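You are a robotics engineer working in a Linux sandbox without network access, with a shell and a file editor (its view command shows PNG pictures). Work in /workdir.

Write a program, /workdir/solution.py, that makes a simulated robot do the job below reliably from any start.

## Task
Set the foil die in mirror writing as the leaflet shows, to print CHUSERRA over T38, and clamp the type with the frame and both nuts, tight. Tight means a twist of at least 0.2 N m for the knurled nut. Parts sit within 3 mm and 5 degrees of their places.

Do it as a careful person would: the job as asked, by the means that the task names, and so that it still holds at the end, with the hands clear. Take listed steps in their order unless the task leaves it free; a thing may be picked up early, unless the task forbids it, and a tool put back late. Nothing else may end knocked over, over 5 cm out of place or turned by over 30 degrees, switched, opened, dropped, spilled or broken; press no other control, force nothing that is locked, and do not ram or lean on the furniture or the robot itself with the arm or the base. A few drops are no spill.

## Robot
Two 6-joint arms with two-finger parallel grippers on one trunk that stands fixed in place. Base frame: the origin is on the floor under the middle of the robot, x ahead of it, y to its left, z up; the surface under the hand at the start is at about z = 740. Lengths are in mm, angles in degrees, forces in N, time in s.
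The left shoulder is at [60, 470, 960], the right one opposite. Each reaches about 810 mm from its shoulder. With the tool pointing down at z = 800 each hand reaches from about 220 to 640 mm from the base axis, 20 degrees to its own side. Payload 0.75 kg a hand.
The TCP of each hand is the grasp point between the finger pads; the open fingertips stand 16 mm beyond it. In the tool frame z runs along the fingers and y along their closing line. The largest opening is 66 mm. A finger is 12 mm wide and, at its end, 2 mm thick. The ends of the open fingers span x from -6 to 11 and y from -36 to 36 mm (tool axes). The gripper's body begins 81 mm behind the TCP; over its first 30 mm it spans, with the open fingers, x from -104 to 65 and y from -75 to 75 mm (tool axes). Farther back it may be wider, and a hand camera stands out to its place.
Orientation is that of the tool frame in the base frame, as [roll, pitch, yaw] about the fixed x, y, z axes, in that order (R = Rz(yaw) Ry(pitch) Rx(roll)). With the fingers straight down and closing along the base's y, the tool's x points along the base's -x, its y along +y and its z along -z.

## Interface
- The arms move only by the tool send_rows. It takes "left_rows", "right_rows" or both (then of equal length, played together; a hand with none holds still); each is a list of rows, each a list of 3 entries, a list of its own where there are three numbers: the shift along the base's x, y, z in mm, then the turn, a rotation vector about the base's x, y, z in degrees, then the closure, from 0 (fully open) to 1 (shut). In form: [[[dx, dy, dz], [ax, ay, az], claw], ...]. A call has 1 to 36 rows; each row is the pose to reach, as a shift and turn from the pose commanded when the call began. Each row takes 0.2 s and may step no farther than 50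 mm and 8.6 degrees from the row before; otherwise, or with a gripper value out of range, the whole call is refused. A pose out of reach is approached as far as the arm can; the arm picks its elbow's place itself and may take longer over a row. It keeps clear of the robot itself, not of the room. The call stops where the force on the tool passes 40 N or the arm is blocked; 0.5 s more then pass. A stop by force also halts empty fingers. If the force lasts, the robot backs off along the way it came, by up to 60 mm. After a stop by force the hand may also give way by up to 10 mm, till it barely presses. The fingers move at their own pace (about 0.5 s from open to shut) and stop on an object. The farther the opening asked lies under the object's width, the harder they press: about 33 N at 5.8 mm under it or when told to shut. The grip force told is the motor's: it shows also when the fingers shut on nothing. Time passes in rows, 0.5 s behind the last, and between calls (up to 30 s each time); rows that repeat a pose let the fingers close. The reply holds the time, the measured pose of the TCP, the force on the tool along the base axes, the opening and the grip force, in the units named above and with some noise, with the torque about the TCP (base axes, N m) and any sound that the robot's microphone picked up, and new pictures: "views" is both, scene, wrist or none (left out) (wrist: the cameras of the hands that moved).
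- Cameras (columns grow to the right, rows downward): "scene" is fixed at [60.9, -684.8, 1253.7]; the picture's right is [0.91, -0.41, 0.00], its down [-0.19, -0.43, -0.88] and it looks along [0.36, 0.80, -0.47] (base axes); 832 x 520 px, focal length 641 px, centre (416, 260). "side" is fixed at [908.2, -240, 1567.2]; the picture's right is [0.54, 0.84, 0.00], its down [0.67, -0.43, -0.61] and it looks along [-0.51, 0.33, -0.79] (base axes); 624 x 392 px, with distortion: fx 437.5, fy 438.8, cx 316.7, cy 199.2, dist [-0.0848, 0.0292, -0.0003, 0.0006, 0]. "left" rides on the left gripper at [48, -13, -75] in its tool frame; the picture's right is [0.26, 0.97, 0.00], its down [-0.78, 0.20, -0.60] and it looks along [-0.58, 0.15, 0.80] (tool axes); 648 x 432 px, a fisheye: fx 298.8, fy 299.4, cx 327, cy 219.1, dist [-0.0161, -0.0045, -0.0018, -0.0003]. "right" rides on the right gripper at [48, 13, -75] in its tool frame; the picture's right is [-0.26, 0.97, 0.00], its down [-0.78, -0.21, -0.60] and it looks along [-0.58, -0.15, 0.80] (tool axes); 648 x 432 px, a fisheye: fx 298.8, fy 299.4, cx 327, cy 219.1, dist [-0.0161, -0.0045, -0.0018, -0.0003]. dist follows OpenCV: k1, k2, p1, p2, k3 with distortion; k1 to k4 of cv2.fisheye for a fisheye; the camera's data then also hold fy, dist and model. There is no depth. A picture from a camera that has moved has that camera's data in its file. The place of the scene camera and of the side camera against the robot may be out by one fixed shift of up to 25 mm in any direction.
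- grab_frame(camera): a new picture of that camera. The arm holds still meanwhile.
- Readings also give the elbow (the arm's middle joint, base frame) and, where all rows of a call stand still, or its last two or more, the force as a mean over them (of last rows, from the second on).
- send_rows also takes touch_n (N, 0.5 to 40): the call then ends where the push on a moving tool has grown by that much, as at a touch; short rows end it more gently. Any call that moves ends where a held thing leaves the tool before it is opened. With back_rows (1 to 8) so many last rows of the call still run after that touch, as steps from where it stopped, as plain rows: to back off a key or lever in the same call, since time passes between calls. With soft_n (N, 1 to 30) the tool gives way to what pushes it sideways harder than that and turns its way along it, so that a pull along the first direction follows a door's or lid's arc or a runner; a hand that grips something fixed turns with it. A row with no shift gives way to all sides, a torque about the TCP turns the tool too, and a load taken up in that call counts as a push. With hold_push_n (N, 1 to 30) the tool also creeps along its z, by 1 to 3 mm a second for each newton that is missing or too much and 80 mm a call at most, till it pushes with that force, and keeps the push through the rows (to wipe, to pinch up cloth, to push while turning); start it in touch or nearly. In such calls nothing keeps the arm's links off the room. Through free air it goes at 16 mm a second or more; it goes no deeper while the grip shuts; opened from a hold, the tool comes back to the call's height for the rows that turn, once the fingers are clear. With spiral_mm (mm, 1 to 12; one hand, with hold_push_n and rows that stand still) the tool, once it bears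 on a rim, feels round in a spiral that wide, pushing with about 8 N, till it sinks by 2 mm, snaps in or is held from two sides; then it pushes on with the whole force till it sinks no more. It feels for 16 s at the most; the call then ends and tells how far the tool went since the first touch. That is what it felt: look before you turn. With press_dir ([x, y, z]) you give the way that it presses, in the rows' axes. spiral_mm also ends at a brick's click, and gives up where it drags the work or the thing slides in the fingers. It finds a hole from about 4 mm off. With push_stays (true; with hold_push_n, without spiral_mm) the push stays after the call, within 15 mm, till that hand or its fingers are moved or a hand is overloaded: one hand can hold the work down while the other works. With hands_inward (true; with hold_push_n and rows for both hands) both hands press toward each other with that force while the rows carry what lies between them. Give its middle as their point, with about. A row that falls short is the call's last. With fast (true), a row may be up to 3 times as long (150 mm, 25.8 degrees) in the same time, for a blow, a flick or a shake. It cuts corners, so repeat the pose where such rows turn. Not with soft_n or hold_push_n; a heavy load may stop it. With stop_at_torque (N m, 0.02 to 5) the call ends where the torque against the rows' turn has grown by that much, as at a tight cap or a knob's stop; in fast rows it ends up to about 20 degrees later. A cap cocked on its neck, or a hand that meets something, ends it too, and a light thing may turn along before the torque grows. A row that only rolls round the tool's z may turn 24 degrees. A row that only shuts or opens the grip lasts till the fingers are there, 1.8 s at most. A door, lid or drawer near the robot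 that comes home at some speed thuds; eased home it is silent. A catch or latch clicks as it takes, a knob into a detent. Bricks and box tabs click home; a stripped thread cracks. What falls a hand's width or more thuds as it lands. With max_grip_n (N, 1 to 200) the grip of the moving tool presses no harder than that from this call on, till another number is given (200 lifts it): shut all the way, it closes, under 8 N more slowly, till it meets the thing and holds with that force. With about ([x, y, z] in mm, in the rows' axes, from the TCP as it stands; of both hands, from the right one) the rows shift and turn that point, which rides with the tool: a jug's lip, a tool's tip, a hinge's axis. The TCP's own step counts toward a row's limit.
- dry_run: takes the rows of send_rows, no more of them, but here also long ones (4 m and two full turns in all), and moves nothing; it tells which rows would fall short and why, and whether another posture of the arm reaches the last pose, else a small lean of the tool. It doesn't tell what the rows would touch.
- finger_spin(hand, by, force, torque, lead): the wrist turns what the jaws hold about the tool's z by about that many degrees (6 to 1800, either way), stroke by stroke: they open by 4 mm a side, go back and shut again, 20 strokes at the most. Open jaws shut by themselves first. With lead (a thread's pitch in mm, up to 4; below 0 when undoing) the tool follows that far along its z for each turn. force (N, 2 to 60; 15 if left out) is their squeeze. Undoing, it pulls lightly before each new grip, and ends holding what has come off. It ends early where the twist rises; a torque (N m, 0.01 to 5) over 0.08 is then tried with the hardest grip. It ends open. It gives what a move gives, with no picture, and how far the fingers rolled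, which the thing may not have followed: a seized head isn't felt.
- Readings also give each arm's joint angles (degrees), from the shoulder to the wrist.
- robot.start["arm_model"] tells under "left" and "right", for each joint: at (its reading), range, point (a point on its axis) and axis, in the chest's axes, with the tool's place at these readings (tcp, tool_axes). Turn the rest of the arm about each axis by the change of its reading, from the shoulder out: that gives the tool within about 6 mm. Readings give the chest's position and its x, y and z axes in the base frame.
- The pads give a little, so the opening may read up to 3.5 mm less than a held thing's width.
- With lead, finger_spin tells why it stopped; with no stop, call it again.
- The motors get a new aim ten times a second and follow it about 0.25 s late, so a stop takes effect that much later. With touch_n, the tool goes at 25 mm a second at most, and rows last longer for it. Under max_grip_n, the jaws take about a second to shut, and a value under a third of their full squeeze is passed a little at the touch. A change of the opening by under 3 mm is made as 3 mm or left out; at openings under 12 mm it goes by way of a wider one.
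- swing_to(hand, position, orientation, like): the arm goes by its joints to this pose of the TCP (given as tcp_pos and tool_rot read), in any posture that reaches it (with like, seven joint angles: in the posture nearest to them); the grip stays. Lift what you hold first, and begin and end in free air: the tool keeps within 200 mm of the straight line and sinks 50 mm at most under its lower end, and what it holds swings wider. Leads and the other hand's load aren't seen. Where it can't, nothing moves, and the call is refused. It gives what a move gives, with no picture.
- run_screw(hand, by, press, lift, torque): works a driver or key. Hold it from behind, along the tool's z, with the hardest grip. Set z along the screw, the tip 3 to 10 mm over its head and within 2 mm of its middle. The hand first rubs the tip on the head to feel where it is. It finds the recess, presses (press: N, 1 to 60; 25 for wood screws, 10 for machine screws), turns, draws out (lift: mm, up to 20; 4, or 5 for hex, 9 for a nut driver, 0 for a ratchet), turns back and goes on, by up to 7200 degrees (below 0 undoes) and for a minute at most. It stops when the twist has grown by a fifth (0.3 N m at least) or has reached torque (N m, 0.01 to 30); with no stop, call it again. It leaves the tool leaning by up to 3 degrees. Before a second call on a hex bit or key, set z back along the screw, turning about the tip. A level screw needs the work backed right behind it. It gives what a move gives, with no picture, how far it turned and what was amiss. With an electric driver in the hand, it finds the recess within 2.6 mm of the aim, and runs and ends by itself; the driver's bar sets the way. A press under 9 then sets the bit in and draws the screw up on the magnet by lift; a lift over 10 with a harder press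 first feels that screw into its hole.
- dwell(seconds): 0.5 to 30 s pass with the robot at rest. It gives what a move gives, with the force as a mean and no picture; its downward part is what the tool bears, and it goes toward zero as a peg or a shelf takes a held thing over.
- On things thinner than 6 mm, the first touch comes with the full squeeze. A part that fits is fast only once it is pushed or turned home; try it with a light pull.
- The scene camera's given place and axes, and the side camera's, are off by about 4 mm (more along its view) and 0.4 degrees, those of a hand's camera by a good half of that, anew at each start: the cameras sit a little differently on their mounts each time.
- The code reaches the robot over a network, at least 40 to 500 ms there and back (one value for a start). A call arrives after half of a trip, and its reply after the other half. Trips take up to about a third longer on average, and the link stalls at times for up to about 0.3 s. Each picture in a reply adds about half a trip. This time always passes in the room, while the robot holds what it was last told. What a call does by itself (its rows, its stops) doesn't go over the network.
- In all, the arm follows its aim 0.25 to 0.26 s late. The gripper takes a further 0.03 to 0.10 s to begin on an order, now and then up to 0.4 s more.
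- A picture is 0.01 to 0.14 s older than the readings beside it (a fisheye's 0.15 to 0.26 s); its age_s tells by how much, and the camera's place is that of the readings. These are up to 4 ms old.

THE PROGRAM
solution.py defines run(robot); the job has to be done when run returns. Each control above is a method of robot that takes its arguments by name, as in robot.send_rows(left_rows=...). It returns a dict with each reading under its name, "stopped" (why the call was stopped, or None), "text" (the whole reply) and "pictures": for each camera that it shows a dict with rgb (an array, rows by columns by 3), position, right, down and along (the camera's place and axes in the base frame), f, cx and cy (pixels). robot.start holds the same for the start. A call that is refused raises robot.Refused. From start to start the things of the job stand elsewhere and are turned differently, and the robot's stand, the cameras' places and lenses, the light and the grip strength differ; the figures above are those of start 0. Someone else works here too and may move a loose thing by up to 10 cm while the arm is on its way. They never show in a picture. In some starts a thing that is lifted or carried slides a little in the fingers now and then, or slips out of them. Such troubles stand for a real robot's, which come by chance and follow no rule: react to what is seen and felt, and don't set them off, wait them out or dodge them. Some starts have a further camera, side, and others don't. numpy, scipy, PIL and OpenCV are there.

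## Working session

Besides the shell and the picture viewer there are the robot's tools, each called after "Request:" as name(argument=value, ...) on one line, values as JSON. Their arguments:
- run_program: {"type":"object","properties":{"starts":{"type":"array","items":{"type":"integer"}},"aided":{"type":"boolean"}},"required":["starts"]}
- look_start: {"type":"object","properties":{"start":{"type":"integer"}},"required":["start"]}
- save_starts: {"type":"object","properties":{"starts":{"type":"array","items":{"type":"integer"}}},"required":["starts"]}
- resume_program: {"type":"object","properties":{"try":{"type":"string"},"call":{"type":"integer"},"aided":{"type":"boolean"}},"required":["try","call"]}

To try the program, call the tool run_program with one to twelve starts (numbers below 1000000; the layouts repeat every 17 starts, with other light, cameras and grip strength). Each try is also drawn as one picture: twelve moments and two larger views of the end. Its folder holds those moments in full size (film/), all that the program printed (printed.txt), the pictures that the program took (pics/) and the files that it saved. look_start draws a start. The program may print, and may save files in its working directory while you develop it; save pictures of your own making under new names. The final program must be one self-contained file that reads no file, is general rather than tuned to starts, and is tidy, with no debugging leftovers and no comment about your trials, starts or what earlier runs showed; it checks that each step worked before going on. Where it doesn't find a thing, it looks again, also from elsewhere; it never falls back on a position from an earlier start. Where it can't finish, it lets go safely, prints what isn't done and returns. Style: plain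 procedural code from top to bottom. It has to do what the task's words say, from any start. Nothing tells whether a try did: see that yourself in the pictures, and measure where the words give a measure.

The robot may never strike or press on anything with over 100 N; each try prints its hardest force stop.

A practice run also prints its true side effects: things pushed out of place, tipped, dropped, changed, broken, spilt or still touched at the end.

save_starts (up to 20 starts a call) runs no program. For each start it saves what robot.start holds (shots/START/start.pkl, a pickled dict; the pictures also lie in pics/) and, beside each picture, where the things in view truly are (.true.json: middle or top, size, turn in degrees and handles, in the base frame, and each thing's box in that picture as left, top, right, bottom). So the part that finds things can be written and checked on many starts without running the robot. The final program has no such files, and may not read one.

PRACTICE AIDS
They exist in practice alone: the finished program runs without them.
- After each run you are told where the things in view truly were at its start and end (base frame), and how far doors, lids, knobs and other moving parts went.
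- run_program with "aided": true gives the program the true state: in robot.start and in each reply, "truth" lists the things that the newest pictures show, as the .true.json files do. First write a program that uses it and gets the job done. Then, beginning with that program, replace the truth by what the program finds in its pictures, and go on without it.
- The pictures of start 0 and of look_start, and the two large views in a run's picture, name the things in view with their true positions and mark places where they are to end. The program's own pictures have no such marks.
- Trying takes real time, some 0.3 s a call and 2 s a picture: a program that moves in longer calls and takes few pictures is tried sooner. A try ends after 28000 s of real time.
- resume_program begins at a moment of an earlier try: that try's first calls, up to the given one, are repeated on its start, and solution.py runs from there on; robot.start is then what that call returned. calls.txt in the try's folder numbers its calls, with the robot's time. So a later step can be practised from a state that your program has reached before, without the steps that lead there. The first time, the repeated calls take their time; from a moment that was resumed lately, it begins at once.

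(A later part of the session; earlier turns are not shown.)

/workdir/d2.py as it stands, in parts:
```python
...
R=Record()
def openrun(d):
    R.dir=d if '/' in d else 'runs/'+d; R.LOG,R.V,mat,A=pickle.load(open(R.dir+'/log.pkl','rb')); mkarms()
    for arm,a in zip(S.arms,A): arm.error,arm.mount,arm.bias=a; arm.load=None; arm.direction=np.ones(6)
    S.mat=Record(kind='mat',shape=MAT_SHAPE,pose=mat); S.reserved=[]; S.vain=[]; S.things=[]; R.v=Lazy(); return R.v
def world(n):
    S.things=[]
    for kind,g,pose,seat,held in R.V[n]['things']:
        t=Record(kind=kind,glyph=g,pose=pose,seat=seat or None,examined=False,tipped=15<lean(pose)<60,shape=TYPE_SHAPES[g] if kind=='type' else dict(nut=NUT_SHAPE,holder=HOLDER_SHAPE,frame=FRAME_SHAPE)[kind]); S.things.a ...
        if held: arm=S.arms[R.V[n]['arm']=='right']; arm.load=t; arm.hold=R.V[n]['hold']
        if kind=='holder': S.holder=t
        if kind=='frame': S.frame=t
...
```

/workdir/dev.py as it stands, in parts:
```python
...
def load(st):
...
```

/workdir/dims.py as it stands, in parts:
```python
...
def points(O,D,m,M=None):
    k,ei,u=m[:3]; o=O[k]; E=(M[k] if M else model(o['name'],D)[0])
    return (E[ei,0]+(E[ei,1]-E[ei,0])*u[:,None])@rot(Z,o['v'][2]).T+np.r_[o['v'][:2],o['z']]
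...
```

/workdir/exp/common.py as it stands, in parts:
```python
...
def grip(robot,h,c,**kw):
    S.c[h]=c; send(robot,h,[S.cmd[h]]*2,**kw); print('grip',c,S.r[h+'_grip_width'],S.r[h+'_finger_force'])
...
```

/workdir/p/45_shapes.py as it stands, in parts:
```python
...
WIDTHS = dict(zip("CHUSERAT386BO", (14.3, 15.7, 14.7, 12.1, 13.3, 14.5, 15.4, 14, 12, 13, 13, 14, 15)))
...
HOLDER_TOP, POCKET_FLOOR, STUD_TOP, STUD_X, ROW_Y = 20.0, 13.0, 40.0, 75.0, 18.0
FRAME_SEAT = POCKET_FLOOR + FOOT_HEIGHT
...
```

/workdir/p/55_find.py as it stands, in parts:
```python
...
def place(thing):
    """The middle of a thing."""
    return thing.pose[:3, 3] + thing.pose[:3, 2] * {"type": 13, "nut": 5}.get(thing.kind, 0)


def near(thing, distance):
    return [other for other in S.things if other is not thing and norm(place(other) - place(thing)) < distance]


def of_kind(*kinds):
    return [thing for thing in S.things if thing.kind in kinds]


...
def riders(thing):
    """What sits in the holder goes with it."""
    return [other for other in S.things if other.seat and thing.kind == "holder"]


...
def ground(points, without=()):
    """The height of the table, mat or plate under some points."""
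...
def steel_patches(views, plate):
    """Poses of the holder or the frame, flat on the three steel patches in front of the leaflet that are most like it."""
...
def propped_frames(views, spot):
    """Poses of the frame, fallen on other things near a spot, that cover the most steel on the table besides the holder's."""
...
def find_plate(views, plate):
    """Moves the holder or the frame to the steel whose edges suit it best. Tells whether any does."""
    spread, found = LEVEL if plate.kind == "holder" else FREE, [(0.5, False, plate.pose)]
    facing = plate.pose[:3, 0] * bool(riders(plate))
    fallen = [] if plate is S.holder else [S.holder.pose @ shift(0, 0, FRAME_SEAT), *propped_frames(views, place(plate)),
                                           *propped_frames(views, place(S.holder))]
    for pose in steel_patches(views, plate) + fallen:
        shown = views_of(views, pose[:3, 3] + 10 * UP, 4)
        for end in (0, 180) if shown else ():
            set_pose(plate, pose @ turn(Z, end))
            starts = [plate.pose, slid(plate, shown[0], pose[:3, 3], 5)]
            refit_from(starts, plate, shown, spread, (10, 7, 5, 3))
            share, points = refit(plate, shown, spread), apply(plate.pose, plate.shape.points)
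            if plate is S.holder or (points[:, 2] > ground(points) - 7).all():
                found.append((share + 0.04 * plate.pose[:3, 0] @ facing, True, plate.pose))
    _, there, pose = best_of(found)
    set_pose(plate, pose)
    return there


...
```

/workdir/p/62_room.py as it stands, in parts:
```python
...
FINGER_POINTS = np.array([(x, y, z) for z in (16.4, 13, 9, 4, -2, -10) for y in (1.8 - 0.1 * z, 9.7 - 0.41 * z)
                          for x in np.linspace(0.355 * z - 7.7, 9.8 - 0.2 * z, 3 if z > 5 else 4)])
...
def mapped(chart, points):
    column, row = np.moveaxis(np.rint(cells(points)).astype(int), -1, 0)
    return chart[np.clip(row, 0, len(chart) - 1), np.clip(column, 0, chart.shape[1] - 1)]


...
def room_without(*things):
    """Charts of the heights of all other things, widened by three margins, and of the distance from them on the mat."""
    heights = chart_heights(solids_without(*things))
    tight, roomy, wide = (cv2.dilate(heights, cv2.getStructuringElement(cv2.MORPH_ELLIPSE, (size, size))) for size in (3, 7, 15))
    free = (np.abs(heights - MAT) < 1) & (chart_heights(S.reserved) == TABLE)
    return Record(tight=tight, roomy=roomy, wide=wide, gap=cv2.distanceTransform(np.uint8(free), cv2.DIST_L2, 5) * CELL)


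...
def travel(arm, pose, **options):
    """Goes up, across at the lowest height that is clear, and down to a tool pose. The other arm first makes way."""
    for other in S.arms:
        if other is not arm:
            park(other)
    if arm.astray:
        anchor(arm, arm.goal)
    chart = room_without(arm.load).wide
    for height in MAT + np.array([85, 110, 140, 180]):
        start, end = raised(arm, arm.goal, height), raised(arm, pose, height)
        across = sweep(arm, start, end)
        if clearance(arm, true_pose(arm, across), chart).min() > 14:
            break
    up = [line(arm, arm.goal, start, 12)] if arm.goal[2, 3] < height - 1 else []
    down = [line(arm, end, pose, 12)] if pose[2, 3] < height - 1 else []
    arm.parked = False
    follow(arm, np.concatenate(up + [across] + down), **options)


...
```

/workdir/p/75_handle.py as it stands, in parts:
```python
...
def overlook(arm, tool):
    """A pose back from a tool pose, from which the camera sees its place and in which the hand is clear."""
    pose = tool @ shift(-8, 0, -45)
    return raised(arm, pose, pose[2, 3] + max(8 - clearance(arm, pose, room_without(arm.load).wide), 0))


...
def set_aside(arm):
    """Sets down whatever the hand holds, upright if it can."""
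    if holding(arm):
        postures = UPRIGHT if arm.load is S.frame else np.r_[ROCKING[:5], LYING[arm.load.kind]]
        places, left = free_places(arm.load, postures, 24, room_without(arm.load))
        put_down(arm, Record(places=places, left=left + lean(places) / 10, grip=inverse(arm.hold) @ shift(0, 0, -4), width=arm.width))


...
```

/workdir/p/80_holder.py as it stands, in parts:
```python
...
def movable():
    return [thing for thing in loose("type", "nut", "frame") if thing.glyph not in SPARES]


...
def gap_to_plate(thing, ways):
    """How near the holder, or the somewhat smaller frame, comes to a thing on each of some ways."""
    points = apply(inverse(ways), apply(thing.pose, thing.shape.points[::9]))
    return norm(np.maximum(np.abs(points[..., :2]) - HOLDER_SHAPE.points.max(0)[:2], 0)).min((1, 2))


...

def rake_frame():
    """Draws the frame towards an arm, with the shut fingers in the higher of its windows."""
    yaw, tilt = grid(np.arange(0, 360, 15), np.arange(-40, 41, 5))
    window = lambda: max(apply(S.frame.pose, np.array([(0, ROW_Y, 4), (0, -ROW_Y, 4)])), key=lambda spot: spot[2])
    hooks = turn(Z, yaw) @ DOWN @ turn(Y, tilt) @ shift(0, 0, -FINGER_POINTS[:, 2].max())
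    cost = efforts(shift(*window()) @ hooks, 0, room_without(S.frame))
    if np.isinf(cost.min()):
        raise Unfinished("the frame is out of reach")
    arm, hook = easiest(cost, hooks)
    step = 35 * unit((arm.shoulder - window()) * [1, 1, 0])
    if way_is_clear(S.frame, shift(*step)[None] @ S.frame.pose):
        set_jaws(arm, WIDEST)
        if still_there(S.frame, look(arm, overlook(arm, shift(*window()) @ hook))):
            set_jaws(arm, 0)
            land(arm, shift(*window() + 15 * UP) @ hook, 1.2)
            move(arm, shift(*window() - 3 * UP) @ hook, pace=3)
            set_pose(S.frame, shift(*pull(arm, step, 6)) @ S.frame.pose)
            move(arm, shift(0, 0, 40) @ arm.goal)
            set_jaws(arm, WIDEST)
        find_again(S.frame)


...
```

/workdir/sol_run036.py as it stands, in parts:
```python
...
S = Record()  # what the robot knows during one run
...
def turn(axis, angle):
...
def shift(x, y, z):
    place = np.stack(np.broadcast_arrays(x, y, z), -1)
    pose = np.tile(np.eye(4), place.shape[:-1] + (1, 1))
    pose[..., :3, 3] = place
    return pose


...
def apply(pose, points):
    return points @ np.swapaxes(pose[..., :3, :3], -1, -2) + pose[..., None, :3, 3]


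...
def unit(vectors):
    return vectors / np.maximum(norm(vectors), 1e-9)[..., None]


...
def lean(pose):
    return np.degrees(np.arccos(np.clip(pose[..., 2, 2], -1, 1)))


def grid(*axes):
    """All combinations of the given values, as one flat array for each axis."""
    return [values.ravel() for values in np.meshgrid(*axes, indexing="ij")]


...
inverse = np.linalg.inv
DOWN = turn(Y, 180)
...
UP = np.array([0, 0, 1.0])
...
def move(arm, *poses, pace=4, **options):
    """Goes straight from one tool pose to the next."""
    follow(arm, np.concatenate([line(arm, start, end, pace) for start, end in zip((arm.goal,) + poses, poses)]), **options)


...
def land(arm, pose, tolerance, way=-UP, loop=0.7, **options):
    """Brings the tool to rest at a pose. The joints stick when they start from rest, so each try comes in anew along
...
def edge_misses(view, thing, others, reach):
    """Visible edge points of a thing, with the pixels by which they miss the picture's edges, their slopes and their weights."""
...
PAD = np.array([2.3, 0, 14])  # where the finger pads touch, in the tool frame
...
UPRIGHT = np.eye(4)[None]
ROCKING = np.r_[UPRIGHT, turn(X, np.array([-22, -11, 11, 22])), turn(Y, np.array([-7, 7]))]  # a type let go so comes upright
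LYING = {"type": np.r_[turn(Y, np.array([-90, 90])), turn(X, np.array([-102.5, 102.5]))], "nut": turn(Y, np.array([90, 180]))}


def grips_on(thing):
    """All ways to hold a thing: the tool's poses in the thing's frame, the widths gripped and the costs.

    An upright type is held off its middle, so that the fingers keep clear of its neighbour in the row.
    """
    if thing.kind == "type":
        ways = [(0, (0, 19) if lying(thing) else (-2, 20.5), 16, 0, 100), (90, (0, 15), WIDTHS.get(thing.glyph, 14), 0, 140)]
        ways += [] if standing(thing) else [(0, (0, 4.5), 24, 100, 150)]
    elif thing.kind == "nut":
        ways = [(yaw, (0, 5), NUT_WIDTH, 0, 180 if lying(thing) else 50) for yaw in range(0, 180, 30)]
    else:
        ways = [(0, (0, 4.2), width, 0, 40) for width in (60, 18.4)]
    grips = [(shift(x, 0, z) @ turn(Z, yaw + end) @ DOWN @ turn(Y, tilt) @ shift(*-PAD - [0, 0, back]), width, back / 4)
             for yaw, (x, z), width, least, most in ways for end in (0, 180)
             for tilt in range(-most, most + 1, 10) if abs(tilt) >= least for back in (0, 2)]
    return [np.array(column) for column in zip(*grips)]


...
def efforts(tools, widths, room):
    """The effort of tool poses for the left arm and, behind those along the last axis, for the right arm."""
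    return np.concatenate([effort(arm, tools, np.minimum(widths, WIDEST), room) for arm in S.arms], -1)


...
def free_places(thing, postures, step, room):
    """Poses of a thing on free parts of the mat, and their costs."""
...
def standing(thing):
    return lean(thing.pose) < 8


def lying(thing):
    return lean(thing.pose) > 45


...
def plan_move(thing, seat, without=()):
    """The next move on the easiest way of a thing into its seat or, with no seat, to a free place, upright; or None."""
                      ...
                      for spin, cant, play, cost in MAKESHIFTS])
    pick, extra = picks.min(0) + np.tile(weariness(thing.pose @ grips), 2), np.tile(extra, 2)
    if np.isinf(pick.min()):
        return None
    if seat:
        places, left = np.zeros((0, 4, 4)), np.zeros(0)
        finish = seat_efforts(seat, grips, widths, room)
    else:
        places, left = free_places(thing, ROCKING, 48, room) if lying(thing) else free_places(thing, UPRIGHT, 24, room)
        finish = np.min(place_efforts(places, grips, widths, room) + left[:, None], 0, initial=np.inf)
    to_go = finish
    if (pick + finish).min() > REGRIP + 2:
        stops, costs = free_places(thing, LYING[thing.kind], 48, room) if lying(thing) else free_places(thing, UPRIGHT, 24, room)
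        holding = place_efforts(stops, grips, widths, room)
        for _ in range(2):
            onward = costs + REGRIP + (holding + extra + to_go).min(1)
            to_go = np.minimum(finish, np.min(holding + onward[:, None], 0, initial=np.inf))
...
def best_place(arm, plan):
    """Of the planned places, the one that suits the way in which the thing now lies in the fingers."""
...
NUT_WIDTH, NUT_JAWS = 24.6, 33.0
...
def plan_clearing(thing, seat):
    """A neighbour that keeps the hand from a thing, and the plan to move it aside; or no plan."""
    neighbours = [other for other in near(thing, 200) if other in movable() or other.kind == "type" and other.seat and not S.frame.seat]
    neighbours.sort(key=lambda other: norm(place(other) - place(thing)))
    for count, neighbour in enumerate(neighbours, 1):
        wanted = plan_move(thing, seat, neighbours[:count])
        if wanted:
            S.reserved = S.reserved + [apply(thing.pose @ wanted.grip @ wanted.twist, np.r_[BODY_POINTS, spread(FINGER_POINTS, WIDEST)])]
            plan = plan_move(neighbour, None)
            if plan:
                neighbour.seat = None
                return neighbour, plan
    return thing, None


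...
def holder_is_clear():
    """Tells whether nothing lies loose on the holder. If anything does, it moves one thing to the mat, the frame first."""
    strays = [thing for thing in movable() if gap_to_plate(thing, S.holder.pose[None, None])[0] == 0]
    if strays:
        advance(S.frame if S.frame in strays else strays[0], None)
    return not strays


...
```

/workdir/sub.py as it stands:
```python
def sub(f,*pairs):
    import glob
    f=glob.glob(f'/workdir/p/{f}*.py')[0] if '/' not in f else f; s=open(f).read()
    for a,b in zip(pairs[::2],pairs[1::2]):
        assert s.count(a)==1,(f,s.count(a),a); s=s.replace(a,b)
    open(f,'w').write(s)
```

```bash
cd /workdir && grep -n "lying(\|ROCKING\|LYING" p/*.py | cut -c1-120 && python3 - <<'E'
from sub import sub
sub('55','''    fallen = [] if plate is S.holder else [S.holder.pose @ shift(0, 0, FRAME_SEAT), *propped_frames(views, place(plate)),
                                           *propped_frames(views, place(S.holder))]
    for pose in steel_patches(views, plate) + fallen:
''','''    poses = steel_patches(views, plate)
    if plate is S.frame:
        poses += propped_frames(views, place(plate))
        poses += [S.holder.pose @ shift(0, 0, FRAME_SEAT), *propped_frames(views, place(S.holder))] if riders(S.holder) else []
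    for pose in poses:
''','''            if plate is S.holder or (points[:, 2] > ground(points) - 7).all():
''','''            agreeing = share * sum(len(edge_misses(view, plate, near(plate, 150), 2)[0]) for view in shown)
            if plate is S.holder or agreeing > 120 and (points[:, 2] > ground(points) - 5.5).all():
''')
sub('65','''ROCKING = np.r_[UPRIGHT, turn(X, np.array([-22, -11, 11, 22])), turn(Y, np.array([-7, 7]))]  # a type let go so comes upright
LYING = {"type": np.r_[turn(Y, np.array([-90, 90])), turn(X, np.array([-102.5, 102.5]))], "nut": turn(Y, np.array([90, 180]))}
''','''# Postures from which a thing comes upright when it is let go, and others in which it may be set down on its way.
ROCKING = dict.fromkeys(("type", "nut"), np.r_[UPRIGHT, turn(X, np.array([-22, -11, 11, 22])), turn(Y, np.array([-7, 7]))])
ROCKING["frame"] = turn(X, np.array([0, -44, 44, -60, 60]))
LYING = {"type": np.r_[turn(Y, np.array([-90, 90])), turn(X, np.array([-102.5, 102.5]))], "nut": turn(Y, np.array([90, 180])),
         "frame": turn(X, np.array([-75, 75]))}
''',
'''    An upright type is held off its middle, so that the fingers keep clear of its neighbour in the row.
''','''    An upright type is held off its middle, so that the fingers keep clear of its neighbour in the row.
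    A frame that leans on something can also be held by its faces, at the raised edge.
''',
'''        ways = [(0, (0, 19) if lying(thing) else (-2, 20.5), 16, 0, 100), (90, (0, 15), WIDTHS.get(thing.glyph, 14), 0, 140)]
        ways += [] if standing(thing) else [(0, (0, 4.5), 24, 100, 150)]
    elif thing.kind == "nut":
        ways = [(yaw, (0, 5), NUT_WIDTH, 0, 180 if lying(thing) else 50) for yaw in range(0, 180, 30)]
    else:
        ways = [(0, (0, 4.2), width, 0, 40) for width in (60, 18.4)]
    grips = [(shift(x, 0, z) @ turn(Z, yaw + end) @ DOWN @ turn(Y, tilt) @ shift(*-PAD - [0, 0, back]), width, back / 4)
             for yaw, (x, z), width, least, most in ways for end in (0, 180)
''','''        ways = [(shift(0, 0, 19) if lying(thing) else shift(-2, 0, 20.5), 16, 0, 100),
                (shift(0, 0, 15) @ turn(Z, 90), WIDTHS.get(thing.glyph, 14), 0, 140)]
        ways += [] if standing(thing) else [(shift(0, 0, 4.5), 24, 100, 150)]
    elif thing.kind == "nut":
        ways = [(shift(0, 0, 5) @ turn(Z, yaw), NUT_WIDTH, 0, 180 if lying(thing) else 50) for yaw in range(0, 180, 30)]
    else:
        ways = [(shift(0, 0, 4.2), width, 0, 40) for width in (60, 18.4)]
        edge = shift(0, 0, 4) @ turn(X, -90 * np.sign(thing.pose[2, 1])) @ shift(0, 0, 25.5)
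        ways += [(edge, 8, 0, 40)] if lying(thing) else []
    grips = [(pads @ turn(Z, end) @ DOWN @ turn(Y, tilt) @ shift(*-PAD - [0, 0, back]), width, back / 4)
             for pads, width, least, most in ways for end in (0, 180)
''',
'''    return lean(thing.pose) > 45
''','''    return lean(thing.pose) > (20 if thing.kind == "frame" else 45)
''',
'''free_places(thing, ROCKING, 48, room)''','''free_places(thing, ROCKING[thing.kind], 48, room)''')
sub('75','''        postures = UPRIGHT if arm.load is S.frame else np.r_[ROCKING[:5], LYING[arm.load.kind]]
''','''        postures = np.r_[ROCKING[arm.load.kind][:5], LYING[arm.load.kind]]
''')
sub('90','''    neighbours = [other for other in near(thing, 200) if other in movable() or other.kind == "type" and other.seat and not S.frame.seat]
''','''    seated = [] if S.frame.seat or thing is S.frame else [other for other in of_kind("type") if other.seat]
    neighbours = [other for other in near(thing, 200) if other in movable() + seated]
''')
sub('80','''    """Draws the frame towards an arm, with the shut fingers in the higher of its windows."""
    yaw, tilt = grid(np.arange(0, 360, 15), np.arange(-40, 41, 5))
    window = lambda: max(apply(S.frame.pose, np.array([(0, ROW_Y, 4), (0, -ROW_Y, 4)])), key=lambda spot: spot[2])
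    hooks = turn(Z, yaw) @ DOWN @ turn(Y, tilt) @ shift(0, 0, -FINGER_POINTS[:, 2].max())
    cost = efforts(shift(*window()) @ hooks, 0, room_without(S.frame))
''','''    """Draws the frame off the holder, or else towards an arm, with the shut fingers in one of its windows."""
    yaw, tilt = grid(np.arange(0, 360, 15), np.arange(-40, 41, 5))
    hooks = turn(Z, yaw) @ DOWN @ turn(Y, tilt) @ shift(0, 0, -FINGER_POINTS[:, 2].max())
    cost = efforts(shift(*hook_spot() + 3 * UP) @ hooks, 0, room_without(S.frame))
''','''    step = 35 * unit((arm.shoulder - window()) * [1, 1, 0])
''','''    step = 35 * unit((place(S.frame) - place(S.holder) if on_holder(S.frame) else arm.shoulder - hook_spot()) * [1, 1, 0])
''','''overlook(arm, shift(*window()) @ hook))):''','''overlook(arm, shift(*hook_spot()) @ hook))):''',
'''            land(arm, shift(*window() + 15 * UP) @ hook, 1.2)
            move(arm, shift(*window() - 3 * UP) @ hook, pace=3)
''','''            land(arm, shift(*hook_spot() + 22 * UP) @ hook, 1.2)
            move(arm, shift(*hook_spot()) @ hook, pace=3)
''','''def rake_frame():
''','''def on_holder(thing):
    return gap_to_plate(thing, S.holder.pose[None, None])[0] == 0


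def hook_spot():
    """Where the fingertips go to draw the frame: into its higher window or, if it leans on the holder, deep into the lower one."""
    lower, higher = sorted(apply(S.frame.pose, np.array([(0, ROW_Y, 4), (0, -ROW_Y, 4)])), key=lambda spot: spot[2])
    if not on_holder(S.frame):
        return higher - 3 * UP
    return np.r_[lower[:2], max(lower[2] - 9, mapped(room_without(S.frame).roomy, lower) + 1.5)]


def rake_frame():
''')
sub('90','''if gap_to_plate(thing, S.holder.pose[None, None])[0] == 0]''','''if on_holder(thing)]''')
sub('62','[85, 110, 140, 180]','[85, 96, 110, 140, 180]')
E
cat > tp.py <<'E'
from d2 import *
for run,roll in (('040_start111',54),('041_start111',24)):
    V=openrun(run); n=len(R.V); world(n-1)
    S.frame.pose=S.frame.pose@shift(0,0,4)@turn(X,-roll)@shift(0,0,-4); t0=time.time()
    p=plan_move(S.frame,None)
    print(run,lean(S.frame.pose),p and (p.arm.name,p.width,p.jaws,180-lean(S.frame.pose@p.grip@p.twist),apply(S.frame.pose@p.grip,PAD[None])),hook_spot(),time.time()-t0)
    if p:
        p.arm.load=S.frame; p.arm.hold=inverse(p.grip); T=best_place(p.arm,p); print(T[:3,3],lean(T),180-lean(T@p.grip))
E
python3 tp.py; sed -n 84,100p p/80_holder.py | head -5
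```

```text
p/65_plan.py:10:ROCKING = np.r_[UPRIGHT, turn(X, np.array([-22, -11, 11, 22])), turn(Y, np.array([-7, 7]))]  # a type le
p/65_plan.py:11:LYING = {"type": np.r_[turn(Y, np.array([-90, 90])), turn(X, np.array([-102.5, 102.5]))], "nut": turn(Y,
p/65_plan.py:20:        ways = [(0, (0, 19) if lying(thing) else (-2, 20.5), 16, 0, 100), (90, (0, 15), WIDTHS.get(thing
p/65_plan.py:23:        ways = [(yaw, (0, 5), NUT_WIDTH, 0, 180 if lying(thing) else 50) for yaw in range(0, 180, 30)]
p/65_plan.py:68:def lying(thing):
p/65_plan.py:87:    room, seat = room_without(thing, *without), None if lying(thing) else seat
p/65_plan.py:98:        places, left = free_places(thing, ROCKING, 48, room) if lying(thing) else free_places(thing, UPR
p/65_plan.py:102:        stops, costs = free_places(thing, LYING[thing.kind], 48, room) if lying(thing) else free_places
p/75_handle.py:14:    if thing.glyph and not lying(thing):
p/75_handle.py:145:        postures = UPRIGHT if arm.load is S.frame else np.r_[ROCKING[:5], LYING[arm.load.kind]]
040_start111 54.0 ('left', np.float64(8.0), np.float64(20.0), np.float64(22.822864061065246), array([[473.12,  93.26, 797.22]])) [495.97  79.39 751.44] 0.10686755180358887
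[541.04 273.26 773.98] 59.99999999999999 31.474948889185498
041_start111 24.000000000000004 ('right', np.float64(18.4), np.float64(30.4), np.float64(45.587722683742726), array([[502.92,  73.54, 765.58]])) [516.95  66.29 749.5 ] 0.07994604110717773
[ 492.7  -159.46  748.  ] 0.0 40.0
def on_holder(thing):
    return gap_to_plate(thing, S.holder.pose[None, None])[0] == 0


def hook_spot():
```

```bash
cd /workdir && ls && ls p exp && cat build.sh && wc -l p/*.py
```

```text
armfit.py
both.sh
build.sh
cams13.pkl
cams13_1.0.pkl
cams13_2.2.pkl
d2.py
dev.py
dims.py
e1.py
exp
lab.py
mont.py
p
p_old10
p_old11
p_old3
p_old5
p_old6
p_old7
p_old8
p_old9
pics
plot.py
res.sh
runs
shots
sol_run036.py
solution.py
src
start0
sub.py
t.py
t1.py
tbod.py
tcal.py
tcalls.py
tcam.py
tend.py
tf.py
tf2.py
tf3.py
tface.py
tfin.py
tfin2.py
tfind.py
tgl.py
tgl2.py
tins.py
tlag.py
tload.py
tmem.py
tmod.py
tmod2.py
tnut.py
tp.py
tprop.py
tprop2.py
tr.sh
trelax.py
tseat.py
tslip.py
tsum.sh
tsurv.py
tsv.py
tt.sh
v
exp:
c1.py
common.py
e1.py
e2.py
e3.py
e4.py
e5.py
e6.py
e7.py
slip.py
spy.py
traces.py
x_clean.py
x_drop.py
x_f1.py
x_f2.py
x_flip.py
x_go.py
x_n1.py
x_n2.py
x_n3.py
x_n4.py
x_n5.py
x_res.py
x_tip.py
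x_tip2.py
x_types.py

p:
00_head.py
10_geometry.py
20_arm.py
30_motion.py
40_camera.py
45_shapes.py
50_edges.py
55_find.py
60_calibrate.py
62_room.py
65_plan.py
70_look.py
75_handle.py
80_holder.py
82_seat.py
84_clamp.py
90_job.py
# build.sh [dev tail extra] ; no args -> clean build
cat p/*.py > solution.py
if [ -n "$1" ]; then python3 - "$@" <<'PY'
import sys
t=open('exp/spy.py').read().replace("exec(open('/workdir/exp/traces.py').read()) if 0 else None\n","").replace('TRACES\n',open('exp/traces.py').read()+''.join(open(f).read() for f in sys.argv[1:] if f!='dev'))
open('solution.py','a').write(t)
PY
fi
python3 -c "import ast;ast.parse(open('solution.py').read())"
    34 p/00_head.py
    77 p/10_geometry.py
    65 p/20_arm.py
   135 p/30_motion.py
   110 p/40_camera.py
   153 p/45_shapes.py
    89 p/50_edges.py
   311 p/55_find.py
   129 p/60_calibrate.py
   134 p/62_room.py
   135 p/65_plan.py
   117 p/70_look.py
   177 p/75_handle.py
   130 p/80_holder.py
   141 p/82_seat.py
   160 p/84_clamp.py
   148 p/90_job.py
  2245 total
```

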